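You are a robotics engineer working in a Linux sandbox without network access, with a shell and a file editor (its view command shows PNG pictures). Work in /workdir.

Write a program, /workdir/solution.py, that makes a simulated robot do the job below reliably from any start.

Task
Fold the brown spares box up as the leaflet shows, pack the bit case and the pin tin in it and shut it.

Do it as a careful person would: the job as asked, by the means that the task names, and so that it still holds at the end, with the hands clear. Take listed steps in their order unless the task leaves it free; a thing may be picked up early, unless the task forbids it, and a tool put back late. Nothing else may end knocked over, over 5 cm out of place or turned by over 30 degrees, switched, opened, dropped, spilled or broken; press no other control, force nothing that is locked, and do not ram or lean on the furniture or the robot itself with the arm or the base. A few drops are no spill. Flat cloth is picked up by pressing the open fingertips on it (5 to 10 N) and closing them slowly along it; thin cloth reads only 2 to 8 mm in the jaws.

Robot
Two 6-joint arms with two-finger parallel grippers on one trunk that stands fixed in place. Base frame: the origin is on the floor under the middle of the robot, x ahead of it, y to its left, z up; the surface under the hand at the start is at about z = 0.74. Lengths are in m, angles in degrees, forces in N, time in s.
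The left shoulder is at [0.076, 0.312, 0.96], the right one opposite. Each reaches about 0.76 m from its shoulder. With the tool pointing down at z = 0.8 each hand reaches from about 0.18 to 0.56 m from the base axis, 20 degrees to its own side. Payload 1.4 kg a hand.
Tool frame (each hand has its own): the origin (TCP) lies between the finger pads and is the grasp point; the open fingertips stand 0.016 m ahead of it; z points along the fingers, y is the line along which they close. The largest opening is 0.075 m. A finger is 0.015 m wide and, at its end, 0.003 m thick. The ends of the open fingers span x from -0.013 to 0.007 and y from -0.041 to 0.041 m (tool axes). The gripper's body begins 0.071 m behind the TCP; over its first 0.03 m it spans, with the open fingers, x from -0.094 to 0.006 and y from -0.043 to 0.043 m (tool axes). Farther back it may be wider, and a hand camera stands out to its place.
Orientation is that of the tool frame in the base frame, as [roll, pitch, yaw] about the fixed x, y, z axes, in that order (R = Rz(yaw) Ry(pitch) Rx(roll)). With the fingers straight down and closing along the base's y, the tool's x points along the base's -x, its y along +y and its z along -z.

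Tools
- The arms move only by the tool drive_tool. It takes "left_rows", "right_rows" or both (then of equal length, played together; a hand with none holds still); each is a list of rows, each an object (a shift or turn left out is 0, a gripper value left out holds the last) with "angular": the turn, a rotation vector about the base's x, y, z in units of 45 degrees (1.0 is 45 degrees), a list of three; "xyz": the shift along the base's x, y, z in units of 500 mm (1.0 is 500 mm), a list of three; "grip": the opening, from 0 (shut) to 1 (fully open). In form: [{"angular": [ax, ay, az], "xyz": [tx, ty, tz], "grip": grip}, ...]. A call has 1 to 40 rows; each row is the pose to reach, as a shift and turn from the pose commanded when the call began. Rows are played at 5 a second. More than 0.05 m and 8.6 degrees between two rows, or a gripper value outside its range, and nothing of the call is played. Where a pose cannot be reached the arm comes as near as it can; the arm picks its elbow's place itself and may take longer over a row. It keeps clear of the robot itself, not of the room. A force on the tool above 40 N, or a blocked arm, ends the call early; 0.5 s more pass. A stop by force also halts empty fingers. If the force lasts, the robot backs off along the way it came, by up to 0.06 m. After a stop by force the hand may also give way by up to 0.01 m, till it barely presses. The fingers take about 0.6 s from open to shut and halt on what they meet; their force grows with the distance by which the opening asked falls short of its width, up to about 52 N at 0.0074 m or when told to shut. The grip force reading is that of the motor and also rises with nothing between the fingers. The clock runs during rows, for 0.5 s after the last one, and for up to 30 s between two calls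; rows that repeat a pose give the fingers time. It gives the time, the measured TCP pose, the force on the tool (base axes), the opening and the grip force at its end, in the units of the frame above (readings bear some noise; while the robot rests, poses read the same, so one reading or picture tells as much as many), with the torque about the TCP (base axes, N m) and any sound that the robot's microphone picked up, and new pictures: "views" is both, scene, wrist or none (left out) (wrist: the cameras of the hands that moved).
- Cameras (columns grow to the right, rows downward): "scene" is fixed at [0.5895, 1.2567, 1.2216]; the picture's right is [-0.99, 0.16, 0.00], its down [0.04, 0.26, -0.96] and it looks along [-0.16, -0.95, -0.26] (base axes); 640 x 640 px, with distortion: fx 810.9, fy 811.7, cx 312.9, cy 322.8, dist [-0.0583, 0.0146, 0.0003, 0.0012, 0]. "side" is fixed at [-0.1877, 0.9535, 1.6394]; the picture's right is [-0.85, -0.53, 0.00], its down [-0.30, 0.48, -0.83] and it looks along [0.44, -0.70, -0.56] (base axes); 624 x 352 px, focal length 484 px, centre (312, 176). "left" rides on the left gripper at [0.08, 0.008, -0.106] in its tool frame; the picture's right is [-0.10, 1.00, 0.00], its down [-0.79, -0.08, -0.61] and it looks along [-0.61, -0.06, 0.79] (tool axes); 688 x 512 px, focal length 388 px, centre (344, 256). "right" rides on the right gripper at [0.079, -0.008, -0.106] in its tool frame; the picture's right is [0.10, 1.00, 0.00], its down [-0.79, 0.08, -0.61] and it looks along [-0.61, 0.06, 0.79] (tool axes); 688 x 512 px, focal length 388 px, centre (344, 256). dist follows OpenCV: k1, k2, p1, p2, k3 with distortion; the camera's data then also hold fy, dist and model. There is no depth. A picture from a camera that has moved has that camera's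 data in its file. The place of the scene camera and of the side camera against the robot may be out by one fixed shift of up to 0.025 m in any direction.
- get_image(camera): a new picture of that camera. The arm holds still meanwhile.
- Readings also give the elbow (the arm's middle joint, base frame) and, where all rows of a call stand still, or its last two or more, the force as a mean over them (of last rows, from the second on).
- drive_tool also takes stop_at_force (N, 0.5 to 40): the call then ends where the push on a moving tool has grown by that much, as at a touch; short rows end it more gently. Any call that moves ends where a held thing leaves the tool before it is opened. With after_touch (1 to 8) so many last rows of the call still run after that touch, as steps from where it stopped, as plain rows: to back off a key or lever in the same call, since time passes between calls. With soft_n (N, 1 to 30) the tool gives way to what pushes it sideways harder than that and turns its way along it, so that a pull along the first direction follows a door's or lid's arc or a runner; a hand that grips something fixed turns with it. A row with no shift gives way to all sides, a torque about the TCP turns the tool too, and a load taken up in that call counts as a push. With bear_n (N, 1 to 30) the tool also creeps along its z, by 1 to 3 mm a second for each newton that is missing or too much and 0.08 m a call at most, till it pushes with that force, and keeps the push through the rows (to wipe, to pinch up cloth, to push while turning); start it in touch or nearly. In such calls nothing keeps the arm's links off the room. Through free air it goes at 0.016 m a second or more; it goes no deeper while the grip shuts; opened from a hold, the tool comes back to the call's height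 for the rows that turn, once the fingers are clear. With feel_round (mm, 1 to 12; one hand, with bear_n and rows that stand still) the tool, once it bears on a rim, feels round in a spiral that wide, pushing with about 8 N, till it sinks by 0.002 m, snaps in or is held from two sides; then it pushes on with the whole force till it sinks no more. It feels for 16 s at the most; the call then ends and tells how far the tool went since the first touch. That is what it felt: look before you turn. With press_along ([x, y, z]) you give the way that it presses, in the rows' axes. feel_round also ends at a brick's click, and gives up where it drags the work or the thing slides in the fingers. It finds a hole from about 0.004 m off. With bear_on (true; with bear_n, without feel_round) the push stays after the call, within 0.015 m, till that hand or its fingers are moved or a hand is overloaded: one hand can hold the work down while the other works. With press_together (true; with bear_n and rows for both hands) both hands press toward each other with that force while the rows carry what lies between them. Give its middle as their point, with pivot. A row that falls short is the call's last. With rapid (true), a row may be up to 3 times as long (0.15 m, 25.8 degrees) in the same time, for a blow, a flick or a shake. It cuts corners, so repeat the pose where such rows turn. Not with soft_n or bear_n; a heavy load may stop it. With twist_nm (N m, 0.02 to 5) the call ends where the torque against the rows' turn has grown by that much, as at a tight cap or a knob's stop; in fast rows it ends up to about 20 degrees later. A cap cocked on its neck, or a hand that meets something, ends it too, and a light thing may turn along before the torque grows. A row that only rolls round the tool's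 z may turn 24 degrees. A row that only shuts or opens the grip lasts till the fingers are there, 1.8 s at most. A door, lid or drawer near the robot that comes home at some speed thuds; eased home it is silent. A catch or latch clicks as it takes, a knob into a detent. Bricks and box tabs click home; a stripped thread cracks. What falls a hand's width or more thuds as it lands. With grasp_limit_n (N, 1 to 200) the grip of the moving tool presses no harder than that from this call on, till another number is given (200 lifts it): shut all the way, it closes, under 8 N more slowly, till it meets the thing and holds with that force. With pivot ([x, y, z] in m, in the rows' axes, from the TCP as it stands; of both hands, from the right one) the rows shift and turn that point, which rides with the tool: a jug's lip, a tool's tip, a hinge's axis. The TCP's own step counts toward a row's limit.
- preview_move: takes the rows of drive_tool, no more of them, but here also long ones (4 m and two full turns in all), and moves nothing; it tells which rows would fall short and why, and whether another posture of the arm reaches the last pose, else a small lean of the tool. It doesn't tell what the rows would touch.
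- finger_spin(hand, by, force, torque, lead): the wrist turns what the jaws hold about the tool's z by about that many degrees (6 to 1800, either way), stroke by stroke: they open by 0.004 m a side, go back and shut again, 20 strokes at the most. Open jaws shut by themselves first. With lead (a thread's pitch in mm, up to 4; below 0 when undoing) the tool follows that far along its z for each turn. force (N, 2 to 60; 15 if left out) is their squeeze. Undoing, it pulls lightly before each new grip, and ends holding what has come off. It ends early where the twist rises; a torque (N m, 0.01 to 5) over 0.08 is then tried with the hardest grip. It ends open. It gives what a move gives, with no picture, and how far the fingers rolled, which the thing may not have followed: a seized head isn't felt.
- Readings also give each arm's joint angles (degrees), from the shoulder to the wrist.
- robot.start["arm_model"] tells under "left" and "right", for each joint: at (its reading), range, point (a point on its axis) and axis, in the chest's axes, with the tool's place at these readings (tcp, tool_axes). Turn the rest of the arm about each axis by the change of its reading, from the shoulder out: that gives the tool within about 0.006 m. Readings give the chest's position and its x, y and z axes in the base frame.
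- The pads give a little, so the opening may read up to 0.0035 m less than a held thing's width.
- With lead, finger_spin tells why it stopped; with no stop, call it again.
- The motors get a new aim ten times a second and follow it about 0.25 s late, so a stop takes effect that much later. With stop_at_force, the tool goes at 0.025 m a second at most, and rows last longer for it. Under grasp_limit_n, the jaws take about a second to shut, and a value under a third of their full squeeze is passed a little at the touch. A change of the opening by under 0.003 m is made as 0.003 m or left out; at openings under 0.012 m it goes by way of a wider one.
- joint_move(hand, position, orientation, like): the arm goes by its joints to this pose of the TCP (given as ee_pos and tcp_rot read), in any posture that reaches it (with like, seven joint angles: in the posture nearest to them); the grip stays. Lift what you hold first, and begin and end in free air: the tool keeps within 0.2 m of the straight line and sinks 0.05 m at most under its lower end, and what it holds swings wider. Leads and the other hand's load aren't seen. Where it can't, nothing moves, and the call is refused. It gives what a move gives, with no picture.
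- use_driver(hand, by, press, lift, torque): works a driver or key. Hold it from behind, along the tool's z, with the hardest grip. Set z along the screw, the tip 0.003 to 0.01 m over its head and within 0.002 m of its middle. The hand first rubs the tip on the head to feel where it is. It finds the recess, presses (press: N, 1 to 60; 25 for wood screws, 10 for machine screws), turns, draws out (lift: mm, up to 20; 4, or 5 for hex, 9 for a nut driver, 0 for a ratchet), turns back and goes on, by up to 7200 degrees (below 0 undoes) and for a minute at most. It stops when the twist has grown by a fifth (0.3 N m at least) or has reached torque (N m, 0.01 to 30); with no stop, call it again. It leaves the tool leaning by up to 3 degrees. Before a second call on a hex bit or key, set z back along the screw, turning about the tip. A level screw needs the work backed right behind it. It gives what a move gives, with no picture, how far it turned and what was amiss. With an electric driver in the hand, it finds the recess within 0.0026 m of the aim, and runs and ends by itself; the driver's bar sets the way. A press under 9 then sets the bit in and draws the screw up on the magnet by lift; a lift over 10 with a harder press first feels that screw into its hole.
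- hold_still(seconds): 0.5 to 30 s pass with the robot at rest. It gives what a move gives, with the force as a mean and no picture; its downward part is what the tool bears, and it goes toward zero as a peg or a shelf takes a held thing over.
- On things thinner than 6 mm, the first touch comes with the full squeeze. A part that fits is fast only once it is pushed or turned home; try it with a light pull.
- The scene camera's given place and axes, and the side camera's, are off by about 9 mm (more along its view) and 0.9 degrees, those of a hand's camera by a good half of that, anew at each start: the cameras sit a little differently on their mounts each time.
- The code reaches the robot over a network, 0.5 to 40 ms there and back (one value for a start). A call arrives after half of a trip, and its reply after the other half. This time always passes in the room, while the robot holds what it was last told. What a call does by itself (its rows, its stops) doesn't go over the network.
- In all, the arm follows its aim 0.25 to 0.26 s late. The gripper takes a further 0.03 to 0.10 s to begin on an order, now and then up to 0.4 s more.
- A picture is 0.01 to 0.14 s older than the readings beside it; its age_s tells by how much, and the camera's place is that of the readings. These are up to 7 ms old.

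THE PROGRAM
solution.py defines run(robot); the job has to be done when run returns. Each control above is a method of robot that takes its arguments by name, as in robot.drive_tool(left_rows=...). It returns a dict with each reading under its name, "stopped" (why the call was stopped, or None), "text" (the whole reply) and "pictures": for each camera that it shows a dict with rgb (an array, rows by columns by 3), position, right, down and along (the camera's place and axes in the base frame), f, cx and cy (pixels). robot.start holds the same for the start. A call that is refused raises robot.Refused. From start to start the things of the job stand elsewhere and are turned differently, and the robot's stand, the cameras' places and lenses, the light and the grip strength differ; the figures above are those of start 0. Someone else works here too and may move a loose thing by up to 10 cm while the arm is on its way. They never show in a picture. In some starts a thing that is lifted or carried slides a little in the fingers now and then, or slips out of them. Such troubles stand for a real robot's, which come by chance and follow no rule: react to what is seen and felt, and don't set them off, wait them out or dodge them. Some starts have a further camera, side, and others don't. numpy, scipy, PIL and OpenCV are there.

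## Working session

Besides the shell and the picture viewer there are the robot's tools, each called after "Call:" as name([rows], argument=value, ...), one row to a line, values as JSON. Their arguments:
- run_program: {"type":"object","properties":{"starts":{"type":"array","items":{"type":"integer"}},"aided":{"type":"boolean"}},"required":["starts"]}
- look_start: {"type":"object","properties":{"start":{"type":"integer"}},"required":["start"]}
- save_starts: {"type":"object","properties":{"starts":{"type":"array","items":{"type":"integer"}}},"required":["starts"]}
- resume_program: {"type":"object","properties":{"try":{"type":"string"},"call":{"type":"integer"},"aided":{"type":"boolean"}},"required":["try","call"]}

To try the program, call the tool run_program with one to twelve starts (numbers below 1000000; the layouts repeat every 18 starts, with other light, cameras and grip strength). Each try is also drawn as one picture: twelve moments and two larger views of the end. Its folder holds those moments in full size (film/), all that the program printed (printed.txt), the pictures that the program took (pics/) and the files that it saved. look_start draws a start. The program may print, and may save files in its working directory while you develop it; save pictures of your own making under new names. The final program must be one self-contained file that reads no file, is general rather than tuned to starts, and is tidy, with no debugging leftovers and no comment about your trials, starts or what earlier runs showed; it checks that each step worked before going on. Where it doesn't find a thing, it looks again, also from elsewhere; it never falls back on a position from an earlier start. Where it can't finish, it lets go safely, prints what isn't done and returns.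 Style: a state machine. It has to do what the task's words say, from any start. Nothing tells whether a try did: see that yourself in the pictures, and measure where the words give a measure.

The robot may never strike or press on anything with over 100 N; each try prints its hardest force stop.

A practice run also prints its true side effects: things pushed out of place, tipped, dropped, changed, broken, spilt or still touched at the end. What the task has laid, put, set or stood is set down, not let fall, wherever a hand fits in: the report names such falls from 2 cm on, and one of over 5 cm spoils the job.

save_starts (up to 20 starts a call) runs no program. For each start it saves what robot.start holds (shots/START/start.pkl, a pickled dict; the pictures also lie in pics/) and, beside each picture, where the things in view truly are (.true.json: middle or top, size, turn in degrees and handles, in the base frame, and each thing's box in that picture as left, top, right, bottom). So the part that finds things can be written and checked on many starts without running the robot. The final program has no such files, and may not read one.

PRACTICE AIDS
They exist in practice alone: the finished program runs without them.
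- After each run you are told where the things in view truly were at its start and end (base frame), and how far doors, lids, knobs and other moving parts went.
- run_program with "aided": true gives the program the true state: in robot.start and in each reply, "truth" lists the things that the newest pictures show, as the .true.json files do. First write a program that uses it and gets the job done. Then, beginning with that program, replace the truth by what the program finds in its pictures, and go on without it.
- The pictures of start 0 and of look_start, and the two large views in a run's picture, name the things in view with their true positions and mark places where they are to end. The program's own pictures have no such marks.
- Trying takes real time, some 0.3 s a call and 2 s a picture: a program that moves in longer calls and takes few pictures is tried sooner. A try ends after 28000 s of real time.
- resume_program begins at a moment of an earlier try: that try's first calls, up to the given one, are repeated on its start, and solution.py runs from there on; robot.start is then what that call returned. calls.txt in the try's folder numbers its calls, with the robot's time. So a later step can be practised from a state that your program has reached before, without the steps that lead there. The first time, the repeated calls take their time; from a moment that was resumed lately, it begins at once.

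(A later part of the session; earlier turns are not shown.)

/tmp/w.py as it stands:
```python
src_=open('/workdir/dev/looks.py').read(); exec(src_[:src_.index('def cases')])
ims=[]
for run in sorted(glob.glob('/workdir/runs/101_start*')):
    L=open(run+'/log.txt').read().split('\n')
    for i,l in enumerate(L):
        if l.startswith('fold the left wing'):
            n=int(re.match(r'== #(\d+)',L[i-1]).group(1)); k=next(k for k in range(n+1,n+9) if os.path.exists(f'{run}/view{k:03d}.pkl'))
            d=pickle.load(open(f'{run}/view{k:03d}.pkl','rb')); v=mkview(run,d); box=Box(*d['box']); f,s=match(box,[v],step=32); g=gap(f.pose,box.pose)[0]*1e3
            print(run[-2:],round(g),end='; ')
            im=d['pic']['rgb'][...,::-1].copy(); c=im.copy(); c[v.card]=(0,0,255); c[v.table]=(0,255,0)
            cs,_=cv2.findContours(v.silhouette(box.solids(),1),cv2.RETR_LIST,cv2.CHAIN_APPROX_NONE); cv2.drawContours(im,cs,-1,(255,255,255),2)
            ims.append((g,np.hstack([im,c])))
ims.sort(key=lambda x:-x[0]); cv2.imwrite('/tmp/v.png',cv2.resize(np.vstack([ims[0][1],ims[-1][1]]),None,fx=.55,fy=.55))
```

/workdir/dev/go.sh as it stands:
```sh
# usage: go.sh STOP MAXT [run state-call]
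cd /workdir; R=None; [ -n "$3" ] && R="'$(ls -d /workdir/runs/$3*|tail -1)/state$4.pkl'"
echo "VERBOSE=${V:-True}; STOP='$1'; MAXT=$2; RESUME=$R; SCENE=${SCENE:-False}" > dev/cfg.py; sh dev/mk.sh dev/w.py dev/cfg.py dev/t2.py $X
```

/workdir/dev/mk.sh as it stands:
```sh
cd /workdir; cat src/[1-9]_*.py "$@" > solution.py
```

```bash
cd /workdir && cat src/6_fold.py
```

```text
# ---------------------------------------------------------------- folding

TRAY_PLACE = on_table(0.384, 0.087)       # where the box stands while its sides and front are folded up, ...
ROLL_PLACE = on_table(0.395, 0.083)       # ... while the front is rolled over, ...
LID_PLACE = on_table(0.34, 0.105, 7)      # ... and from then on
DRAG_SPOTS = ((0, 113), (48, 76), (-48, 76), (-83, 74), (-130, 68), (83, 74), (120, 70), (200, 70))


def swing(angle):
    """The back's and the lid's angles when the lid has been pushed this far round in all."""
    back = np.interp(angle, (73, 132, 145, 155, 165, 180), (40, 75, 82, 86, 88, 89))
    return {"back": back, "lid": angle - back}


class Folder(Bench):
    """The moves that fold the box. Creases spring back, so each is bent too far and held there."""

    stuck = False           # whether the lid has been felt to stick
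    twisted = frozenset()   # the sides whose wings have been twisted in, but not yet squeezed

    def at(self, spot, rot, opening=0.0, push=(0, 0, 0), at=(0, 0, 0)):
        return touch(self.box.pose, spot, rot, opening, push, at)

    def reached(self, side):
        """Where the hand's working point has got to, in the box frame (mm)."""
        return apply(inv(self.box.pose) @ self.rig[side].tool, self.rig[side].way.point) / MM

    def tipping(self, point, axis, degrees):
        """The motion that turns the box about a line of its own frame."""
        return self.box.pose @ about(np.array(point) * MM, axis, degrees) @ inv(self.box.pose)

    def on_base(self, side, v):
        e = SIDES[side]
        return self.at((0, v, CARD), hand(-e * 25, 22, -e * 65))

    def beside(self, side, v, z, lean=36, push=(0, 0, 0)):
        e = SIDES[side]
        return self.at((0, e * v, z), turn(X, -e * lean) @ hand(0, 0.45 * lean), push=push)

    def hold_down(self, side, way, newtons):
        self.travel({side: way.up(77)})
        self.play({side: [way.up(12)]}, 0.2)
        self.play({side: [way, way.pressing(newtons)]}, 0.06)

    def let_go(self, side, opening=35):
        way = self.risen(side)
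        self.play({side: [way, way.opened(opening)]}, grasp_limit_n=FULL_GRIP)
        self.lift(side)

    def grip(self, side, thickness, newtons=FULL_GRIP):
        """Shut the jaws on card."""
        self.play({side: [self.rig[side].way.opened(0)]}, hold=0.6, grasp_limit_n=newtons)
        if not thickness - 2.6 < self.rig[side].opening < thickness + 5:
            raise Trouble(f"the {side} hand has missed the card")

    def shift(self, side, way, goal):
        """Slide the box to the goal with the hand that grips it. Gives the hand's new waypoint."""
        way = way.moved(goal @ inv(self.box.pose))
        self.play({side: [way.pressing(1)]}, 0.06, 15, 0.4)
        self.box = self.box.at(goal)
        return way

    def drag(self, goal):
        """Slide the flat blank to the goal under two fingers. To turn it, they stand near its panels' corners."""
        avoid, poses = self.obstacles(), [blend(self.box.pose, goal, s) for s in np.linspace(0, 1.04, 5)]
        spots = [np.array([apply(where, np.array((u, e * v, CARD)) * MM) for where in poses])
                 for side, e in SIDES.items() for u, v in DRAG_SPOTS if v < SIDE_FOLD or self.box[side + " side"] < 5]

        def track(side, path):
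            for lean in (15, 5, 25, 35, 45):
                rot = turn(X, -SIDES[side] * 5) @ hand(0, lean, self.rig[side].facing(path.mean(0)) / 2)
                ways = [touch(pose(p=spot), (0, 0, 0), rot) for spot in path]
                if (self.fits(side, [ways[0].up(60), *ways, ways[-1].up(60)])
                        and self.fits(side, [ways[0].up(60), ways[0].up(14)], avoid)):
                    return ways

        pairs = [(left, right) for left, right in permutations(spots, 2) if (left - right)[:, 1].min() > 0.125]
        for pair in sorted(pairs, key=lambda pair: np.linalg.norm((pair[0] - pair[1])[2] - Y * 0.225)):
            tracks = {side: track(side, path) for side, path in zip(SIDES, pair)}
            if all(tracks.values()):
                self.approach({side: ways[0].up(60) for side, ways in tracks.items()})
                self.haul(tracks, 11)
                self.lift(*SIDES, by=45)
                self.box = self.box.at(goal)
                return
        raise Trouble("the blank is out of reach")

    def lift_side(self, side):
        """Pinch a flat side's edge against a finger that stands on the base, and tip it up."""
        e, width = SIDES[side], 135 - SIDE_FOLD

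        def pinch(tilt, span, opening, v=66):
            rot = turn(X, e * tilt) @ hand(0, 0.6 * max(0, tilt - 10) - 1)
            return self.at((0, e * v, CARD), rot, opening, (0, 0, -22), (3, -e * span / 2, 0))

        first = pinch(-4, WIDE, WIDE, 64)
        self.approach({side: first.pressing(0).up(67), OTHER[side]: self.beside(OTHER[side], 170, 130, 15)})
        self.play({side: [first.pressing(0).up(12)]}, 0.15)
        self.play({side: [first.pressing(0).up(1), first]}, 0.05)
        self.play({side: [pinch(tilt, 68, 50) for tilt in (-4, -4, *np.arange(-4, -0.9, 0.5))]}, 0.05, hold=0,
                  grasp_limit_n=15)
        inside, path = self.rig[side].opening - width, []
        for angle in range(4, 60, 4):
            edge = inside + width * cos(angle), width * sin(angle) - CARD / 2
            if bearing(edge) < 24:
                tilt = bearing(edge)
                path.append(pinch(tilt, np.hypot(*edge), 50))
        self.play({side: path}, 0.08, 25, 0.6)
        wide = pinch(tilt, WIDE, WIDE)
        self.play({side: [wide, wide.pressing(0), wide.pressing(0).up(7), pinch(0, WIDE, WIDE).pressing(0).up(57)]},
                  grasp_limit_n=FULL_GRIP)

    def fold_side(self, side):
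        e, other = SIDES[side], OTHER[side]

        def arc(angle, newtons=0.0, radius=30.0):
            c, s = cos(angle), sin(angle)
            return self.beside(side, SIDE_FOLD + radius * c + 3 * s, CARD / 2 + radius * s - 3 * c,
                               push=(0, -e * newtons * s, newtons * c))

        hold = self.on_base(other, e * 5)
        self.approach({side: self.beside(side, 130, 70, 15), other: hold.up(77)})
        self.play({side: [self.beside(side, 151, 25, 28)], other: [hold.up(17)]}, 0.2)
        self.play({side: [self.beside(side, 145, 12), self.beside(side, 138, 2.5)],
                   other: [hold, hold.pressing(18)]}, 0.06)
        self.play({side: [self.beside(side, 131, 3), arc(12, 1, 38)]
                   + [arc(a, min(5, a / 8), max(30, 40 - a / 5)) for a in (*range(20, 136, 8), 138)]}, 0.05, hold=4)
        self.play({side: [arc(a) for a in range(135, 55, -15)] + [self.beside(side, 120, 60)]})
        self.lift(side, other)

    def on_ear(self, side, end, angle, radius):
        """The spot low on an ear's outside where a fingertip pushes it, and the push's direction."""
        name, k = f"{side} {end} ear", 1 if end == "back" else -1
        return self.box.on(name, (k * (EAR_FOLD + radius), SIDES[side] * 107, -6), {name: angle, side + " side": 82})

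    def fold_back_ear(self, side):
        """Push the ear round with the inner finger, and squeeze it against the side."""
        e = SIDES[side]

        def jaws(spot, angle, opening, push=(0, 0, 0)):
            rot = turn(X, -e * np.interp(angle, (0, 45, 85), (17, 26, 0))) @ hand(0, np.interp(angle, (0, 45), (14, 5)))
            return self.at(spot, rot, opening, push, (0, -e * opening / 2, 0))

        def ear(angle, newtons=0.0):
            spot, normal = self.on_ear(side, "back", angle, np.interp(angle, (15, 45, 75, 105), (36, 31, 31, 36)))
            return jaws(spot, angle, np.interp(angle, (40, 74), (0, 117 - e * spot[1])), normal * newtons)

        self.play({side: [ear(-25).up(60), ear(-25)]}, 0.15)
        self.play({side: [ear(a, 1.7 * (a > 0)) for a in range(-25, 76, 10)]}, 0.06, hold=0)
        self.play({side: [ear(a, 2) for a in range(85, 126, 10)]}, 0.06, hold=0)
        self.play({side: [jaws((37, e * 76, 18), 125, 16)]}, 0.02, hold=3)
        self.play({side: [ear(a) for a in range(120, 74, -15)] + [ear(75).up(60)]})

    def fold_front_ear(self, side):
        e = SIDES[side]

        def ear(angle, newtons=0.0):
            lean, toward, radius = (np.interp(angle, (0, 45, 90, 135), values) for values in
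                                    ((38, 31, 20, 12), (100, 66, 32, 35), (42, 41, 39, 36)))
            spot, normal = self.on_ear(side, "front", angle, radius)
            return self.at(spot, hand(-e * (110 + max(0, angle) / 9), lean, -e * toward), push=normal * newtons)

        self.play({side: [self.at((-60, e * 150, 110), hand(-e * 70, 20, -e * 90)), ear(-25).up(60), ear(-25)]}, 0.15)
        self.play({side: [ear(a, 2.6 * (a > 0)) for a in (*range(-25, 136, 12), 138)]}, 0.07, hold=3)
        self.play({side: [ear(a) for a in range(135, 44, -15)] + [ear(45).up(60)]}, 0.12)

    def fold_ears(self, side, ends):
        """Fold the side's ears at these ends in, and push the side upright again."""
        e, other = SIDES[side], OTHER[side]
        hold = self.on_base(other, -e * 50)
        self.approach({side: self.beside(side, 150, 110, 15), other: hold.up(77)})
        self.hold_down(other, hold, 20)
        for end in ends:
            (self.fold_front_ear if end == "front" else self.fold_back_ear)(side)
        outside = [self.beside(side, 130, 90, 25), self.beside(side, 125, 30, 25)]
        self.play({side: outside + [self.beside(side, 92, 30, 25, (0, -2 * e, 0))]}, 0.12, hold=1.6)
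        self.play({side: outside[::-1]}, 0.12)
        self.lift(other)

    def on_side(self, side, u, angle, lean):
        """The open jaws astride a standing side."""
        e = SIDES[side]
        spot, _ = self.box.on(side + " side", (u, e * 107, CARD / 2), {side + " side": angle})
        return self.at(spot, turn(X, -e * (90 - angle)) @ hand(0, lean), 30)

    def scoop(self, spot, angle, lean, push):
        """The left hand's lower finger under the left edge of a panel that has swung so far up
        (> 0: toward the robot), at this spot of the box frame."""
        rot = turn(Y, -angle / 3.5)
        tip = spot + rot @ (10 * sin(0.7 * angle), 0, -8)
        return self.at(np.maximum(tip, (-np.inf, -np.inf, 5.5)), rot @ turn(X, -60) @ hand(0, lean), WIDE, push,
                       (0, WIDE / 2, 0))

    def raise_front(self):
        """Tilt the box by its right side, slip a finger under the front and swing that up."""
        def arc(angle, share=1.0, v=76):
            radius = 54 + 0.2 * max(0, angle - 30)
            force = share * spring(angle) / (radius * MM)
            return self.scoop((-FOLD - radius * cos(angle), v, CARD / 2 + radius * sin(angle)), -angle, -14,
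                              (force * sin(angle), -share * angle / 30, force * cos(angle)))

        wall, outside = self.on_side("right", 0, self.box["right side"], 5), arc(0, 0, 114)
        self.approach({"right": wall.up(60), "left": outside.up(70)})
        self.play({"right": [wall], "left": [outside.up(10)]}, 0.15)
        self.grip("right", CARD)
        wall, pivot = wall.opened(0), self.box.on("right side", (0, -107, CARD / 2))[0]
        tilt = self.tipping((253, 0, 0), Y, 5) @ self.tipping(pivot, X, 18)
        self.play({"right": [wall.moved(tilt)], "left": [outside.up(6)]}, 0.05, 15)
        self.play({"left": [arc(0, 0).up(6)]}, 0.06)
        self.play({"right": [wall.up(5)]}, 0.04, 15)
        self.let_go("right", 30)
        self.hold_down("right", self.at((-12, -25, CARD), hand(45, 34, 80)), 24)
        self.play({"left": [arc(a) for a in (*range(24, 61, 9), 65, 71, 77, 83, 90)]}, 0.06, hold=4)
        self.play({"left": [arc(a, 0) for a in range(81, 53, -9)] + [arc(54, 0, 140), self.beside("left", 170, 110)]})
        self.lift("right")

    def roll_front(self):
        """Push the front upright, roll it over the ears, squeeze it flat and let its tabs into their slots."""
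        def jaws(spot, lean, opening, finger, push):
            return self.at(spot, turn(Y, -lean) @ hand(-90, 22), opening, push, (3, finger * opening / 2, 0))

        def curl(front, roll, lean, push, opening=0.0, away=0.0):
            spot, _ = self.box.on("inner", (INNER_FOLD - 24, 36, -away - 3 * cos(roll)),
                                  {"front": front, "top": roll / 2, "inner": roll / 2})
            return jaws(spot, lean, opening, 1, push)

        def cup(front, lean=36, opening=72, away=0.0):
            """The jaws round a front that is rolled already, but not latched."""
            spot, normal = self.box.on("front", (-FOLD - 37, 36, -away), {"front": front})
            way = jaws(spot, lean, opening, -1, normal * max(0, front - 52) / 10)
            return replace(way, point=way.point * (1, -1, 1))

        def squeeze(z, opening, lean, push):
            return jaws((-64, 36, z), lean, opening, -1, push)

        wall = self.take("right", self.on_side("right", 15, self.box["right side"], 3), CARD, FULL_GRIP, ROLL_PLACE)
        self.play({"right": [way.pressing(12) for way in (wall, self.on_side("right", 15, 88, 3).opened(0))]}, 0.05, 20)
        self.look({"right side": 88, "front": self.box["front"]}, ["left"])

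        front = self.box["front"]
        angles = np.linspace(front, 88, 6)
        if self.box["top"] + self.box["inner"] < 50:
            first = curl(front - 4, 0, 19, (0, 0, 0), away=12)
            moves = ([curl(a, 0, 24, (2.4 * (a - front) / (88 - front), 0, 0)) for a in angles],
                     [curl(88, a, 24, (3.8, 0, 0), 2.5 * a) for a in (5, 10, 15, 20)],
                     [curl(88, a, 23, (4.9 - a / 36, 0, (30 - a) / 8), 50) for a in range(30, 91, 10)])
        else:
            first = cup(front, away=10)
            moves = ([cup(a) for a in angles], [cup(88, 36, 40), cup(88, 20, 42)])
        self.travel({"left": first.moved(pose(p=(-0.026, 0, 0.06)))})
        self.play({"left": [first.moved(pose(p=(-0.017, 0, 0.022))), first]}, 0.12)
        for path in moves:
            self.play({"left": path}, 0.05, hold=0.4)
        if self.reached("left")[0] < -42:
            raise Trouble("the front has not rolled over")
        self.play({"left": [squeeze(28, 40, 15, (2, 0, -8)), squeeze(24, 36, 8, (1, 0, -6)),
                            squeeze(20, 33, 3, (0, 0, -4))]}, 0.04)
        self.play({"left": [squeeze(17, 26, 0, (0, 0, -3)), squeeze(15, 22, 0, (0, 0, -2)),
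                            squeeze(13, 10, 0, (0, 0, -2)).opened(0)]}, 0.01, hold=1)
        self.let_go("right", 30)
        self.seat_tabs()

    def seat_tabs(self):
        """Slacken the grip on the rolled front under the right hand's push, until its tabs slip home and click."""
        squeezing = self.rig["left"].way.pressing(5)
        top = self.at((self.reached("left")[0] + 9, -52, 47), hand(15, 30, 85))
        self.play({"right": [top.up(43), top.up(8)]})
        self.play({"right": [top.up(1), top.pressing(18)]}, 0.05, hold=0.6)
        for opening, newtons in ((0, 24), (0, 15), (0, 10), (0, 6), (14, FULL_GRIP), (0, FULL_GRIP)) * 3:
            self.play({"left": [squeezing.opened(opening)]}, hold=1, grasp_limit_n=newtons)
            if self.latched:
                break
        way = self.risen("left")
        self.play({"left": [way, way.opened(30 if self.latched else 60)]}, grasp_limit_n=FULL_GRIP)
        self.lift(*SIDES, by=60)

    def take(self, side, way, thickness, newtons, goal):
        """Come down on a wall, grip it and slide the box to the goal. Gives the hand's waypoint."""
        self.approach({side: way.up(65)})
        self.play({side: [way]}, 0.12)
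        self.grip(side, thickness, newtons)
        return self.shift(side, way.opened(0), goal)

    def grab_front(self, lean=35):
        return self.take("right", self.at((-58.3, -50, 24), hand(90, lean), 35), 3 * CARD, 16, LID_PLACE)

    def slide(self, goal):
        """Take the box to the goal by a standing side, which spares the front's tabs."""
        motion, avoid = goal @ inv(self.box.pose), self.obstacles()
        for u, lean, side in product((-10, 20, -30), (5, 17, -7, 30), self.standing_sides()):
            way = self.on_side(side, u, self.box[side + " side"], lean).up(7)
            ways = [way.up(65), way, way.moved(motion), way.moved(motion).up(65)]
            if self.fits(side, ways) and self.fits(side, [way.up(65), way.up(35)], avoid):
                self.park(OTHER[side])
                self.take(side, way, CARD, FULL_GRIP, goal)
                return self.let_go(side, 30)
        raise Trouble("the box is out of reach")

    def standing_sides(self):
        return [side for side in SIDES if self.box[side + " side"] > 55]

    def raise_back(self):
        """Tilt the box by its front, slip a finger under the lid and swing lid and back up."""
        def arc(angle, share=1.0, v=108):
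            lid = min(angle / 4, 15) + max(0, angle - 105)
            force = share * (spring(angle - lid) / 0.105 if angle <= 105 else spring(lid) / 0.062)
            spot, _ = self.box.on("lid", (FOLD + 105, v, CARD / 2), {"back": angle - lid, "lid": lid})
            return self.scoop(spot, angle, 10, (-force * sin(angle), -share * angle / 60, force * cos(angle)))

        front, outside = self.grab_front(), arc(0, 0, 143)
        self.travel({"left": outside.up(70)})
        self.play({"left": [outside.up(10)], "right": [front.moved(self.tipping((-63, 0, 0), Y, -9))]}, 0.15, 30)
        self.play({"left": [outside.up(5), arc(0, 0).up(5)]}, 0.06)
        self.play({"left": [arc(15)], "right": [front.pressing(12)]}, 0.04, 15)
        self.play({"left": [arc(a) for a in (*range(20, 61, 10), *range(70, 116, 9))]}, 0.08, hold=3)
        self.play({"left": [arc(a, 0) for a in range(105, 55, -10)] + [arc(55, 0, 160), self.beside("left", 180, 140)]})
        self.let_go("right")

    def astride(self, side, panel, spot, slant, angles=None, push=(0, 0, 0)):
        """The shut jaws on both faces of a panel, come from its far edge at a slant from the hand's side."""
        e, motion = SIDES[side], self.box.local(panel, angles)
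        rot = motion[:3, :3] @ turn(Z, e * slant) @ ((0, 0, -1), (e, 0, 0), (0, -e, 0))
        return self.at(apply(motion, np.array(spot) * (1, e, 1) * MM) / MM, rot, 0, push)

    def on_wing(self, side, angles=None, push=(0, 0, 0)):
        return self.astride(side, side + " wing", (LID_FOLD + 75, WING_FOLD + 21, CARD / 2), 38, angles, push)

    def leftward(self, way, mm):
        return way.moved(pose(p=self.box.pose[:3, 1] * mm * MM))

    def crease_lid(self):
        """Tilt the box until the left wing is in reach, and bend the lid against the back by it."""
        back, lid = self.box["back"], self.box["lid"]

        def bent(angle, share=1.0):
            force = share * spring(angle, 2 * WING_FOLD) / (WALL * MM)
            return self.on_wing("left", {"lid": angle}, (force * sin(back), 0, -force * cos(back)))

        front, tilt = self.grab_front(), pose(p=X * 0.012) @ self.tipping((-63, 0, 0), Y, -25)
        self.play({"right": [front.moved(tilt).pressing(3)]}, 0.15)
        rot = self.on_wing("left", {"lid": lid + 8}).pose[:3, :3]
        wing = Way(tilt @ pose(rot, self.on_wing("left").pose[:3, 3]), 50)
        self.travel({"left": self.leftward(wing, 40)})
        self.play({"left": [wing]}, 0.08)
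        self.grip("left", CARD)
        self.play({"left": [bent(30)], "right": [replace(front, push=self.box.pose[:3, :3] @ (-2, 0, -12))]}, 0.08, 25)
        self.play({"left": [bent(45), bent(64)]}, 0.08, 25, 3)
        self.play({"left": [bent(52, 0.6), bent(40, 0.2), bent(32, 0)]}, 0.08, 25)
        way = self.risen("left").opened(30)
        self.play({"left": [way, way.back(50)]})
        self.let_go("right")

    def twist_wing(self, side):
        def wing(angle):
            return self.on_wing(side, {side + " wing": angle})

        first = self.on_wing(side).opened(50)
        self.travel({side: first.back(40)})
        self.play({side: [first]}, 0.08)
        self.grip(side, CARD)
        self.twisted |= {side}
        self.play({side: [wing(a) for a in np.linspace(self.box[side + " wing"], 134, 13)]}, hold=3)
        self.play({side: [wing(a) for a in np.linspace(134, 80, 6)] + [wing(80).opened(25)]
                   + [wing(a).opened(35).back(50) for a in (80, 60, 40, 20)]})

    def squeezing(self, side, out, slant):
        """The waypoints on which the jaws come to a standing wing, so far out on the lid; those on which
        a fingertip pushes it inward and squeezes it against the lid; and those on which they leave."""
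        def jaws(v, before, behind, push=(0, 0), out=out):
            push = self.box.local("lid")[:3, :3] @ (0, -SIDES[side] * push[0], push[1])
            return self.astride(side, "lid", (LID_FOLD + out, v, (before - behind) / 2), slant, None,
                                push).opened(before + behind)

        return ([jaws(118, 25, 10)],
                [jaws(97, 26, 10), jaws(90, 29, 9, (1.2, 0.3)), jaws(82, 27, 4, (2.5, 0)), jaws(72, 23, 0, (3.5, 0)),
                 jaws(64, 16, 0, (4, 0)), jaws(58, 10, 0, (4, 0))],
                [jaws(60, 25, 0), jaws(62, 42, 0), jaws(62, 50, 7), jaws(112, 50, 7, out=2 * out - 12)])

    def squeeze_wing(self, side):
        come, inward, leave = self.squeezing(side, 76, 60)
        hold = self.rig[OTHER[side]].way
        against = [replace(hold, push=-way.push, point=apply(inv(hold.pose) @ way.pose, way.point)) for way in inward]
        self.rig.reset(side)
        self.play({side: come})
        self.play({side: inward, OTHER[side]: against}, 0.04, hold=3)
        self.twisted -= {side}
        self.play({side: leave, OTHER[side]: [hold]}, 0.08)

    def square_wings(self):
        """Squeeze both wings once more, each hand against the other."""
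        come, inward, leave = (dict(zip(SIDES, paths)) for paths in
                               zip(*(self.squeezing(side, 56, 52) for side in SIDES)))
        self.approach({side: path[0].back(30) for side, path in come.items()})
        self.play(come)
        self.play(inward, 0.04, hold=3)
        self.play(leave, 0.08)
        self.stuck = False

    def on_lid(self, side):
        """The waypoints from which, and on which, this hand clamps the lid clear of the wing."""
        hold = self.astride(side, "lid", (FLAP_FOLD - 10, 47 if self.box[side + " wing"] > 30 else 58, CARD / 2), 63)
        return [hold.opened(50).back(44), hold.opened(50)]

    def clamp(self, side):
        self.play({side: self.on_lid(side)[1:]}, 0.08)
        self.grip(side, CARD)

    def unclamp(self, side):
        way = self.rig[side].way.opened(30)
        self.play({side: [way, way.back(44)]})

    def hand_over(self, taker):
        self.travel({taker: self.on_lid(taker)[0]})
        self.clamp(taker)
        self.unclamp(OTHER[taker])

    def rock(self, side, degrees):
        """Tilt the box about the foot of its front by the clamped lid."""
        way, motions = self.rig[side].way, [self.tipping((-63, 0, 0), Y, s * degrees) for s in (0.5, 1)]
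        self.play({side: [way.moved(motion) for motion in motions]}, 0.08, 25)
        self.box = self.box.at(motions[-1] @ self.box.pose)

    def fold_wing(self, side):
        """Tilt the box into reach by its lid, with the other hand if that has room, and have that hand hold it.
        A twist sets the wing nearly square, and a squeeze so square that it will pass inside the side."""
        other, tilt = OTHER[side], self.box["back"] + self.box["lid"] - 100
        lifter = max(other, side, key=lambda arm: min(0.015, self.leeway(self.on_lid(arm)[0].hull())))
        self.approach({OTHER[lifter]: self.beside(OTHER[lifter], 130, 190, 15), lifter: self.on_lid(lifter)[0]})
        self.clamp(lifter)
        self.rock(lifter, tilt)
        if lifter == side:
            self.hand_over(other)
        if side not in self.twisted:
            self.twist_wing(side)
        self.squeeze_wing(side)
        self.box = self.box.bent({side + " wing": 89})
        if lifter == side:
            self.hand_over(side)
        self.rock(lifter, -tilt)
        self.unclamp(lifter)

    def fold_flap(self):
        """Tilt the box until the flap is in reach, and twist that in, giving with the lid."""
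        back, lid = self.box["back"], self.box["lid"]

        def flap(angle):
            give = np.clip(143 - back - lid - 0.8 * angle, 51 - back - lid, 0) / 2
            return self.astride("left", "flap", (FLAP_FOLD + 14, 40, CARD / 2), 28,
                                {"back": back + give, "lid": lid + give, "flap": angle})

        front, tilt = self.grab_front(lean=45), self.tipping((-63, 0, 0), Y, -12)
        self.play({"right": [front.moved(tilt).pressing(3)]})
        first = flap(self.box["flap"]).moved(tilt).opened(50)
        self.travel({"left": self.leftward(first, 65)})
        self.play({"left": [first]}, 0.08)
        self.grip("left", CARD)
        angles = np.linspace(self.box["flap"] + 18, 112, 11)
        self.play({"left": [flap(a) for a in angles], "right": [front.pressing(10)]}, hold=4)
        last = flap(62).opened(30)
        self.play({"left": [flap(a) for a in np.linspace(112, 62, 6)] + [last, last.back(50)]})
        self.lift("left", by=50)
        self.let_go("right")

    def ridge(self, angle, flap, share=0.0, away=0.0, wide=None, newtons=0.0):
        """The right hand's jaws across the ridge between lid and flap, bending the flap that far in;
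        or, with `wide` (opening, lean), only the finger on the lid."""
        angles = {**swing(angle), "flap": flap}
        lid, lid_normal = self.box.on("lid", (FLAP_FOLD - 22, -5, -away - (0 if wide else 3)), angles)
        tip, flap_normal = self.box.on("flap", (FLAP_FOLD + 21, -5, -away), angles)
        lever = (tip - self.box.on("lid", (LID_FOLD, 0, 0), angles)[0]) * MM
        fu, fz = share * np.linalg.solve([flap_normal[::2], (-lever[2], lever[0])],
                                         (0.195 * max(0, flap - 60), spring(angles["lid"], 2 * WING_FOLD)))
        opening, lean = wide or (np.linalg.norm(lid - tip), bearing((lid - tip)[::2]))
        return self.at(lid, turn(Y, -lean) @ hand(90, 30), opening, (fu, 0, fz) + newtons * lid_normal,
                       (3, -opening / 2, 0))

    def backstop(self, away=0.0, newtons=0.0):
        return self.at((68 + away, -5, 33), hand(-75, 32, -125), push=(-newtons, 0, 0))

    def shut(self):
        """Hold the box down by a corner and swing the lid over; then back it from behind,
        bend the flap in behind the front and press it home."""
        def swinging(angle, away=0.0):
            wide = 72, np.interp(angle, (75, 130), (12, 0))
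            return self.ridge(angle, 62, away=away, wide=wide, newtons=0.02 * (angle - rest))

        def check(angle, u):
            """The finger on the lid must have got this far, or a wing has come down on a side."""
            self.stuck = self.reached("right")[0] > u
            if self.stuck:
                self.play({"right": [swinging(a) for a in np.linspace(angle, rest, 9)] + [first, first.back(70)]}, 0.06)
                raise Trouble("the lid has stuck")

        rest = self.box["back"] + self.box["lid"]
        first = swinging(rest, 16 + 45 * cos(rest))
        corner = self.at((-55.5, 78, 47), hand(-80, 48, -86), 4, at=(6, 0, 0))
        self.approach({"left": corner.up(60), "right": first.back(70)})
        self.play({"left": [corner.up(8)], "right": [first]})
        self.play({"left": [corner.up(1), corner.pressing(15)]}, 0.05)
        self.play({"right": [swinging(angle) for angle in np.linspace(rest, 138, 9)]}, 0.06, hold=0.4)
        check(138, 5)
        self.play({"left": [corner, corner.up(5).back(50)], "right": [swinging(138), swinging(142)]})
        self.play({"left": [self.beside("left", 150, 120)], "right": [swinging(149)]}, 0.12, hold=0.4)
        check(149, -7)
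        self.play({"left": [self.backstop(14).up(70), self.backstop(14)]}, 0.12)
        self.play({"left": [self.backstop()], "right": [self.ridge(149, 62, newtons=1)]}, 0.04)
        tuck = ([self.ridge(149, flap, 0.45) for flap in (70, 80, 88, 95, 100, 104)]
                + [self.ridge(angle, 104, 0.45) for angle in (152, 157, 160, 163, 165, 167)])
        self.play({"right": tuck, "left": [self.backstop(0, max(0, way.push @ self.box.pose[:3, 0] - 1))
                                           for way in tuck]}, 0.03, 15)
        home = [self.ridge(167, 104, wide=wide, newtons=2) for wide in ((35, 15), (42, -6))]
        home += [self.ridge(angle, 90, wide=(42, -6), newtons=n) for angle, n in ((174, 3), (178, 3.5))]
        self.play({"right": home, "left": [self.backstop(0, 1)]}, 0.03, 15, 2)
        self.play({"left": [self.backstop(8)]})
        self.lift(*SIDES)
        self.play({side: [self.leftward(self.risen(side), 60 * e)] for side, e in SIDES.items()}, 0.15)
```

```bash
cd /workdir && cat src/7_pack.py src/8_job.py
```

```text
# ---------------------------------------------------------------- packing

SLOTS = {"bit case": -35, "pin tin": 37}                  # v of each item's place in the box
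HOMES = {"left": (0.35, 0.34), "right": (0.35, -0.11)}    # where each hand has things best in reach
PACKING_LEANS = (15, 7, 22, 29)                           # those that keep the hand off lid and front
HOVER, LOW, HIGH = 70, 14, 53                             # heights of looking, carrying and passing the walls, mm


def raised(where, mm):
    return pose(p=Z * mm * MM) @ where


def holding(where, lean):
    """The open jaws across an item."""
    return touch(where, (0, 0, 3.5 + 7 * sin(lean)), hand(0, lean), WIDE - 3)


class Packer(Bench):
    """The moves that fetch the items, park them and put them in the box. A plan is
    the hand to use, its waypoints from hovering over the item on, and the skill to use them."""

    def packed(self, name):
        if name not in self.items:
            return False
        u, v, _ = apply(inv(self.box.pose), item_solid(name, self.items[name])).T / MM
        v = v * np.sign(SLOTS[name])
        return self.box["top"] > 30 and -54 < u.min() and u.max() < 58 and -8 < v.min() and v.max() < 81

    def in_the_way(self, name, zone):
        return name in self.items and (footprint([item_solid(name, self.items[name])]) & zone).any()

    def hands_for(self, name):
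        return sorted(SIDES, key=lambda side: np.linalg.norm(self.items[name][:2, 3] - self.rig[side].points[0, :2]))

    def clear(self, name, poses, height):
        """Whether the item can pass through these poses at this height (mm)."""
        solids = self.box.solids() + [item_solid(other, self.items[other]) for other in self.items if other != name]
        blocked = footprint([solid for solid in solids if solid[:, 2].max() > TABLE + (height - 4) * MM])
        blocked = (distance_to(blocked) < 0.008) | (self.room < 0.008)
        blocked &= distance_to(footprint([item_solid(name, poses[0])])) > 0.008
        swept = [item_solid(name, blend(a, b, s)) for a, b in zip(poses, poses[1:]) for s in np.linspace(0, 1, 12)]
        return not (footprint(swept) & blocked).any()

    def grips(self, side, where, leans, avoid):
        """An item's poses, either way round, and the leans in which this hand can take it."""
        for lean, flip in product(leans, (0, 180)):
            way = holding(where @ pose(turn(Z, flip)), lean)
            if self.fits(side, [way, way.up(HOVER)], avoid):
                yield where @ pose(turn(Z, flip)), lean

    def plan_packing(self, name):
        avoid = self.obstacles(name)
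        for side in self.hands_for(name):
            slot, over, beside = (self.box.pose @ pose(p=np.array(spot) * MM) for spot in
                                  ((0, SLOTS[name], CARD), (-8, SLOTS[name], HIGH), (10, SIDES[side] * 155, 0)))
            for where, lean in self.grips(side, self.items[name], PACKING_LEANS, avoid):
                if np.abs(apply(inv(self.box.pose), where[:3, 3])[:2]).max() < SIDE_FOLD * MM:
                    route = [raised(where, HIGH)]
                else:
                    height = LOW if self.clear(name, [where, beside], LOW) else HIGH
                    route = [raised(where, height), raised(beside, height), raised(beside, HIGH)]
                ways = [holding(stop, lean) for stop in (*route, over, raised(slot, 32), slot)]
                narrow = [way.opened(ITEMS[name][1]) for way in ways]
                if self.fits(side, narrow[:-2], avoid) and self.fits(side, narrow[-3:]):
                    ways = [holding(where, lean).up(HOVER), holding(where, lean), *ways]
                    return side, ways, partial(self.carry, into_box=True)
        return self.plan_parking(name, footprint([]))

    def plan_parking(self, name, zone):
        """Take the item as near to a hand's home as can be, outside the zone: carried, or else towed."""
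        avoid, start = self.obstacles(name), self.items[name]
        others = [item_solid(other, self.items[other]) for other in self.items if other != name]
        space = np.min([distance_to(footprint(self.box.solids() + others)), distance_to(zone) + 0.02, self.room], 0)
        for side in self.hands_for(name):
            spots = np.array(list(product(np.arange(0.23, 0.58, 0.02), np.arange(-0.45, 0.55, 0.02))))
            spots = spots[(look_up(space, spots) > 0.065) & (SIDES[side] * (spots[:, 1] - self.box.pose[1, 3]) > 0)]
            spots = sorted(spots, key=lambda spot: np.linalg.norm(spot - HOMES[side]))
            for where, lean in self.grips(side, start, (15, 5, 27, 38), avoid):
                for spot, turned in product(spots[:25], (0, 40, -40, 80, -80)):
                    end = on_table(*spot, self.rig[side].facing(spot) + turned)
                    ways = [holding(where, lean).up(HOVER)] + [holding(stop, lean) for stop in
                                                               (where, raised(where, LOW), raised(end, LOW), end)]
                    if (self.fits(side, [holding(end, 15).up(HOVER), holding(end, 15)], avoid)
                            and self.clear(name, [where, end], LOW) and self.fits(side, ways[2:], avoid)):
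                        return side, ways, self.carry
            ends = (on_table(*spot, yaw_of(start)) for spot in spots if np.linalg.norm(spot - start[:2, 3]) > 0.03)
            ends = islice((end for end in ends if self.clear(name, [start, end], 0)), 25)
            for end in sorted(ends, key=lambda end: not any(self.grips(side, end, PACKING_LEANS[:2], avoid))):
                facing = self.rig[side].facing(start[:3, 3])
                for lean, turned, aside in product((20, 32, 42), (0, 60, -60), (0, 35, -35)):
                    a, b = (touch(pose(p=stop[:3, 3]), (0, 0, ITEMS[name][2] + 2),
                                  hand(facing + turned, slope, facing + aside))
                            for stop, slope in ((start, lean), (end, 20)))
                    ways = [a.up(HOVER).opened(WIDE), a, b, b.up(HOVER).opened(WIDE)]
                    if self.fits(side, [a]) and self.fits(side, ways, avoid):
                        return side, ways, self.tow
        raise Trouble(f"no way to take the {name}")

    def sight(self, name, side):
        """Note the item from where the hand is or else from either side of there; forget it if it isn't seen."""
        way, avoid = self.risen(side), self.obstacles()
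        misfit = self.note_item(name, [self.rig.view(side)])
        for turned in (60, -60):
            path = [way, way.up(30), way.up(30).moved(about(way.pose[:3, 3], Z, turned))]
            if misfit > 16 and self.fits(side, path, avoid):
                self.play({side: path}, hold=0.4)
                misfit = self.note_item(name, [self.rig.view(side)])
                self.play({side: path[::-1]})
        if misfit > 16:
            self.items.pop(name)
            raise Trouble(f"the {name} is not where it was")

    def move(self, name, plan):
        """Hover over the item until a picture from there bears the plan out, and follow that."""
        for _ in range(4):
            (side, ways, skill), expected = plan(), self.items[name]
            self.park(OTHER[side])
            self.travel({side: ways[0]})
            self.sight(name, side)
            for found in (self.items[name], self.items[name] @ pose(turn(Z, 180))):
                distance, angle = gap(found, expected)
                if distance < 0.009 and angle < 8:
                    skill(name, side, [way.moved(found @ inv(expected)) for way in ways[:2]] + ways[2:])
                    return self.sight(name, side)
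        raise Trouble(f"no steady view of the {name}")

    def carry(self, name, side, ways, into_box=False):
        """Grip the item at the second waypoint and let it go at the last."""
        width, arm = ITEMS[name][1], self.rig[side]
        pick, *path = (way.opened(width - 16) for way in ways[1:])
        self.play({side: ways[:2]}, 0.12)
        self.play({side: [pick]}, hold=0.8, grasp_limit_n=30)
        held = arm.opening
        if abs(held - width) > 6:
            raise Trouble(f"the {name} is not in the jaws")
        try:
            for way in path:
                if into_box and way is path[-2]:
                    self.confirm(side)
                self.play({side: [way]}, 0.04 if way is path[-1] else 0.14, carrying=True)
                if arm.opening < width - 6:
                    raise Trouble(f"the {name} has slipped out")
        except Trouble:
            self.items.pop(name)
            if arm.opening > width - 6:
                self.put_back(side, pick)
            raise
        loose = ways[-1].opened(held + 10)
        self.play({side: [loose, loose, loose.up(25), loose.up(HOVER).opened(held + 20)]}, grasp_limit_n=FULL_GRIP)

    def put_back(self, side, pick):
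        """Take what the hand holds back to where it was picked up, and lower it until it rests on something."""
        self.rig.relax(side)
        now, over = self.rig[side].way.opened(pick.opening), pick.up(HIGH + CARD)
        self.play({side: [now.up((over.pose - now.pose)[2, 3] / MM), over]}, carrying=True)
        self.play({side: [pick]}, 0.03, carrying=True, stop_at_force=8)

    def tow(self, name, side, ways):
        _, a, b, away = ways
        self.haul({side: [a, b]}, 8)
        self.play({side: [away]}, 0.12)

    def find(self, name):
        """Look for an item: over the whole table, then from close by at each part of it."""
        if self.note_item(name, self.survey()) < 30:
            return
        for side, spot in product(SIDES, product((0.3, 0.58), (0.12, 0.36))):
            target = np.array(spot) * (1, SIDES[side])
            way = viewpoint(target, self.rig[side].facing(target), 0.5 * target[0] - 0.05, 0.36)
            if self.fits(side, [way], self.obstacles()):
                self.park(OTHER[side])
                self.travel({side: way})
                if self.note_item(name, [self.rig.view(side)]) < 30:
                    return


# ---------------------------------------------------------------- the state machine

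# the part of the table that the hands need for folding
WORK_ROOM = np.array([(0.2, 0.31), (0.5, 0.36), (0.56, 0.28), (0.48, -0.06), (0.39, -0.105), (0.26, -0.075)])


@dataclass
class State:
    """A step of the job: whether it is done, how to do it, and the angles it is to leave."""
    name: str
    done: bool
    action: Callable
    angles: dict = field(default_factory=dict)
    tries: int = 4


def stages(where, goal):
    """The poses by way of which the box goes to the goal: a long turn is made there, in parts."""
    turned = wrap(yaw_of(goal) - yaw_of(where))
    if abs(turned) < 50:
        return [goal]
    parts = int(abs(turned) / 55) + 1
    return [on_table(*goal[:2, 3], yaw_of(where) + turned * i / parts)
            for i in range(int(gap(where, goal)[0] < 0.025), parts + 1)]


class Job(Folder, Packer):
    failed = False   # whether the last state ran into trouble

    def swept(self, poses):
        """The table map's cells that the box needs to pass through these poses."""
        return distance_to(footprint([solid for a, b in zip(poses, poses[1:]) for s in np.linspace(0, 1, 12)
                                      for solid in self.box.at(blend(a, b, s)).solids()])) < 0.012

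    def placing(self, folding):
        """The states that bring the box to its place and keep the items out of its and the hands' way."""
        goal = LID_PLACE if self.latched else TRAY_PLACE
        distance, angle = gap(self.box.pose, goal)
        slack = 0.4 if self.failed else 2 if not folding else 1.2 if self.box["left side"] > 9 else 0.7
        placed = distance < 0.014 * slack and angle < 4 * slack
        poses = [self.box.pose] + ([self.box.pose] if placed else stages(self.box.pose, goal))
        room = footprint([WORK_ROOM] if folding else [])
        for name in ITEMS:
            yield State(f"move the {name} out of the way",
                        self.packed(name) or not self.in_the_way(name, self.swept(poses[:2]) | room & placed),
                        partial(self.move, name, partial(self.plan_parking, name, self.swept(poses) | room)), tries=8)
        yield State("put the box in place", placed,
                    partial(self.slide if self.standing_sides() else self.drag, poses[1]), tries=14)

    def states(self):
        """All states in the leaflet's order."""
        yield State("find the blank", self.calibrated, self.calibrate, tries=3)
        if not self.calibrated:
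            return
        box = self.box
        shut, folding = box["back"] + box["lid"] > 170, box["flap"] < 45
        if not shut:
            for name in ITEMS:
                yield State(f"find the {name}", name in self.items, partial(self.find, name), tries=8)
            yield from self.placing(folding)
        if not self.latched:
            for side in SIDES:
                name = side + " side"
                yield State(f"lift the {name}", box[name] > 9, partial(self.lift_side, side), {name: 18}, 7)
                upright = box[name] > (55 if box[side + " back ear"] > 30 else 67)
                yield State(f"fold the {name} up", upright, partial(self.fold_side, side), {name: 77})
            for side in SIDES:
                ends = [end for end in ("back", "front") if box[f"{side} {end} ear"] < 65]
                yield State(f"fold the {side} ears in", not ends and box[side + " side"] > 69,
                            partial(self.fold_ears, side, ends),
                            {side + " side": 78, side + " front ear": 88, side + " back ear": 88})
            yield State("fold the front up", box["front"] > 30, self.raise_front, {"front": 45})
        yield State("roll the front over until its tabs click", self.latched, self.roll_front,
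                    {**ROLLED, "left side": 88, "right side": 88})
        yield State("fold the back up", box["back"] > 32, self.raise_back, {"back": 44, "lid": 1})
        yield State("crease the lid", box["lid"] > 20, self.crease_lid, {"lid": 31})
        for side in SIDES:
            name = side + " wing"
            yield State(f"fold the {name} in", box[name] > 70 and side not in self.twisted,
                        partial(self.fold_wing, side), {name: 89})
        yield State("fold the flap in", not folding, self.fold_flap, {"flap": 61})
        for name in ITEMS:
            yield State(f"pack the {name}", shut or self.packed(name),
                        partial(self.move, name, partial(self.plan_packing, name)), tries=8)
        yield State("square the wings", not self.stuck, self.square_wings)
        yield State("shut the lid", shut, self.shut, {**swing(180), "flap": 87})

    def back_off(self, side):
        """Stop pushing, let go and draw the hand away."""
        self.rig.relax(side)
        arm = self.rig[side]
        way = arm.way.opened(min(WIDE, arm.opening + 16))
        self.play({side: [way]}, hold=0.6, grasp_limit_n=FULL_GRIP)
        for path in ([way.back(35), way.back(35).up(40)], [way.back(35)], [way.up(50)],
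                     [self.homeward(side, way, 30).up(35)]):
            if way.pose[2, 3] < TABLE + 0.22 and self.fits(side, path, leeway=0):
                return self.play({side: path}, 0.08)

    def attempt(self, action, *arguments):
        """Run an action. Gives whether it went through; if not, the hands are left free."""
        try:
            action(*arguments)
            return True
        except Trouble as trouble:
            print("  trouble:", trouble)
        for side in SIDES:
            with suppress(Trouble):
                self.back_off(side)
        return False

    def run(self):
        tries = Counter()
        while state := next((state for state in self.states() if not state.done), None):
            tries[state.name] += 1
            if tries[state.name] > state.tries:
                break
            print(state.name)
            self.failed = not self.attempt(state.action)
            if self.calibrated and not any(self.attempt(self.look, state.angles) for _ in range(2)):
                break
        self.attempt(self.park, *SIDES)
        undone = [state.name for state in self.states() if not state.done]
        print("Not done: " + "; ".join(undone) if undone else "The box is folded, packed and shut.")


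def run(robot):
    Job(robot).run()
```

```bash
cd /workdir && cat dev/w.py dev/t2.py | head -120; V=False sh dev/go.sh '' 12; python3 -c "import ast;ast.parse(open('solution.py').read())"; cp -r src /tmp/src_112
```

```text
# ======== dev wrapper
import pickle, os, time
np.set_printoptions(linewidth=200,suppress=True,precision=1)
class Spy:
    NAMES={'front':'front wall','top':'wall top','inner':'inner wall','back':'back wall','flap':'lid flap','left wing':'left lid wing','right wing':'right lid wing'}
    def __init__(s,robot): s.r=robot; s.n=0; s.truth={}; s.start=robot.start; s.Refused=robot.Refused; s.t=0; s.off=None; s.seen={}; s.tr(robot.start)
    def tr(s,o):
        s.t=o.get('t',s.t)
        for t in o.get('truth') or []: s.truth[t['name'].replace('brown spares box','B')]=t
    def __getattr__(s,k):
        f=getattr(s.r,k)
        def g(**a):
            o=f(**a); s.n+=1; s.tr(o); s.last=o
            if k=='drive_tool':
                extra=[l for l in o['text'].split('\n') if not l.startswith(('t:','left_','right_','chest','head p','left joints allow','right joints allow','stops so far','stopped in'))]
                if extra or o['stopped']: print(f'  #{s.n} >>',o['stopped'],extra)
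            return o
        return g
    def ang(s,n): return s.truth.get('B '+s.NAMES.get(n,n),{}).get('now',0)
    def pose(s,n='B'):
        b=s.truth[n]; T=on_table(*b['centre'][:2],b['yaw']+90*(n=='B'))
        return T if s.off is None else s.off@T
    def changes(s):
        o=' '.join(''.join(w[0] for w in k[2:].split())+'=%.0f'%t['now'] for k,t in sorted(s.truth.items()) if 'now' in t and abs(t['now']-s.seen.get(k,0))>=1.5)
        s.seen.update({k:t['now'] for k,t in s.truth.items() if 'now' in t and abs(t['now']-s.seen.get(k,0))>=1.5}); return o
    def boxerr(s,B):
        if 'B' not in s.truth: return ''
        d=inv(B)@s.pose(); return 'box[%.0f %.0f %.0f]'%(*(d[:2,3]*1000),yaw_of(d))+(' t%s'%s.truth['B']['tilt'] if s.truth['B']['tilt'] else '')
def short(n): return ''.join(w[0] for w in n.split()) if ' ' in n else n
def spy_on(job,spy):
    rig=job.rig; play0=Rig.play; keep=[]
    def play(paths,*a,**k):
        try: return play0(rig,paths,*a,**k)
        finally:
            if job.box is not None and job.calibrated:
                o=[]
                for h in paths:
                    A=rig[h]; T=inv(job.box.pose)@A.tool
                    if T[2,3]<.17 and (VERBOSE or A.way.push.any()): o.append(f"{h[0]} {apply(T,A.way.point)*1000} F{np.round(job.box.pose[:3,:3].T@spy.last[h+'_force']).astype(int)} w{A.opening:.1f}/{spy.last[h+'_gripper_force']:.0f}")
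                c=spy.changes()
                if o or c: print(f'  #{spy.n}',*o,c,spy.boxerr(job.box.pose))
    job.play=rig.play=play
    def view(side):
        v=Rig.view(rig,side); p=spy.last['pictures'][side]
        pickle.dump(dict(pic={k:p[k] for k in('rgb','f','cx','cy')},eye=v.eye,q=v.q,side=side,truth=spy.truth,off=spy.off,box=job.box and (job.box.pose,job.box.angles)),open(f'view{spy.n:03d}.pkl','wb')); return v
    rig.view=view
    def look(expected=None,*a,**k):
        spy.looks=spy.__dict__.get("looks",0)+1
        r=type(job).look(job,expected,*a,**k); b=job.box
        print(f'  #{spy.n} t={spy.t:.0f} saw {b.pose[:2,3]*1000} {yaw_of(b.pose):.1f}',spy.boxerr(b.pose),' '.join(f'{short(n)}={b[n]:.0f}/{spy.ang(n):.0f}' for n in expected or ()),spy.changes()); return r
    job.look=look
def save(job,spy):
    d={k:v for k,v in job.__dict__.items() if k not in('rig','play','look','box','states','attempt')}
    arms={h:{**a.__dict__,'way':a.way.__dict__} for h,a in job.rig.arms.items()}
    pickle.dump(dict(d=d,arms=arms,box=job.box and job.box.__dict__,clicks=job.rig.clicks,spy={k:getattr(spy,k) for k in('n','truth','off','seen')}),open(f'state{spy.n}.pkl','wb'))
def load(job,spy,f):
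    S=pickle.load(open(f,'rb')); job.__dict__.update(S['d']); job.rig.clicks=S.get('clicks',0); job.box=Box(**S['box']); spy.__dict__.update(S['spy'])
    for h,a in S['arms'].items(): a['mount_error']=a['mount_error'] if a['mount_error'].ndim==2 else twist(a['mount_error']); job.rig[h].__dict__.update(a); job.rig[h].way=Way(**a['way']); job.rig[h].adrift=False
_print=print; LOG=open('log.txt','w',buffering=1)
def print(*a,**k): _print(*a,file=LOG,**k)
class Stop(Exception): pass
_refine=refine
def refine(*a,**k):
    r=_refine(*a,**k)
    if 'free' not in k: print('   refine',r[1],round(r[2],2))
    return r
_rf=robust_fit
def robust_fit(res,sp):
    x=_rf(res,sp); f=res(x); print('cal rms %.2f mean %.2f'%(f.std(),np.abs(f).mean()),len(f)//6,*[v for a in x[3:].reshape(2,18) for v in (a[:3]*1e3,np.degrees(a[6:12]),a[12:15]*1e3)]); return x
def run(robot):
    spy=Spy(robot)
    if RESUME: spy.start=pickle.load(open('/workdir/shots/1/start.pkl','rb'))
    job=Job(spy); spy_on(job,spy); t0=time.time()
    if RESUME: load(job,spy,RESUME)
    def states():
        if job.calibrated and spy.off is None and 'B' in spy.truth: spy.off=job.box.pose@inv(spy.pose()); print('off',(job.box.pose-inv(spy.off)@job.box.pose)[:2,3]*1000,round(yaw_of(spy.off),1))
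        if job.calibrated and SCENE and spy.__dict__.get('shot')!=spy.n:
            a=spy.truth.get('box leaflet'); spy.get_image(camera='scene'); spy.shot=spy.n; b=spy.truth.get('box leaflet')
            if a and b and a['centre']!=b['centre']: print('  trouble: LEAFLET',a['centre'],b['centre'])
        if job.calibrated: save(job,spy)
        for st in Job.states(job):
            if not st.done and spy.__dict__.get('shown')!=spy.n:
                spy.shown=spy.n
                print(f'== #{spy.n} t={spy.t:.0f} real={time.time()-t0:.0f}',*[f'{short(n)} {w[:2,3]*1000}'+(f' err{(inv(spy.pose(n))@w)[:2,3]*1000} {(yaw_of(inv(spy.pose(n))@w)+90)%180-90:.0f}' if n in spy.truth else '') for n,w in job.items.items()])
                if STOP and re.search(STOP,st.name): raise Stop()
                again=spy.__dict__.get('prev')==st.name and not st.name.startswith(('put','move','pack')); spy.prev=st.name
                spy.troubles=spy.__dict__.get('troubles',0)+again
                if spy.troubles>=MAXT: raise Stop()
            yield st
    job.states=states
    def attempt(action,*a):
        ok=Job.attempt(job,action,*a); spy.troubles=getattr(spy,'troubles',0)+(not ok) if 'troubles' in spy.__dict__ else int(not ok)
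        if spy.troubles>=MAXT: raise Stop()
        return ok
    job.attempt=attempt
    try: job.run()
    except Stop: pass
    _print('calls',spy.n,'real',round(time.time()-t0),'troubles',spy.__dict__.get('troubles'),open('log.txt').read().split('\n')[-2][:200])
```

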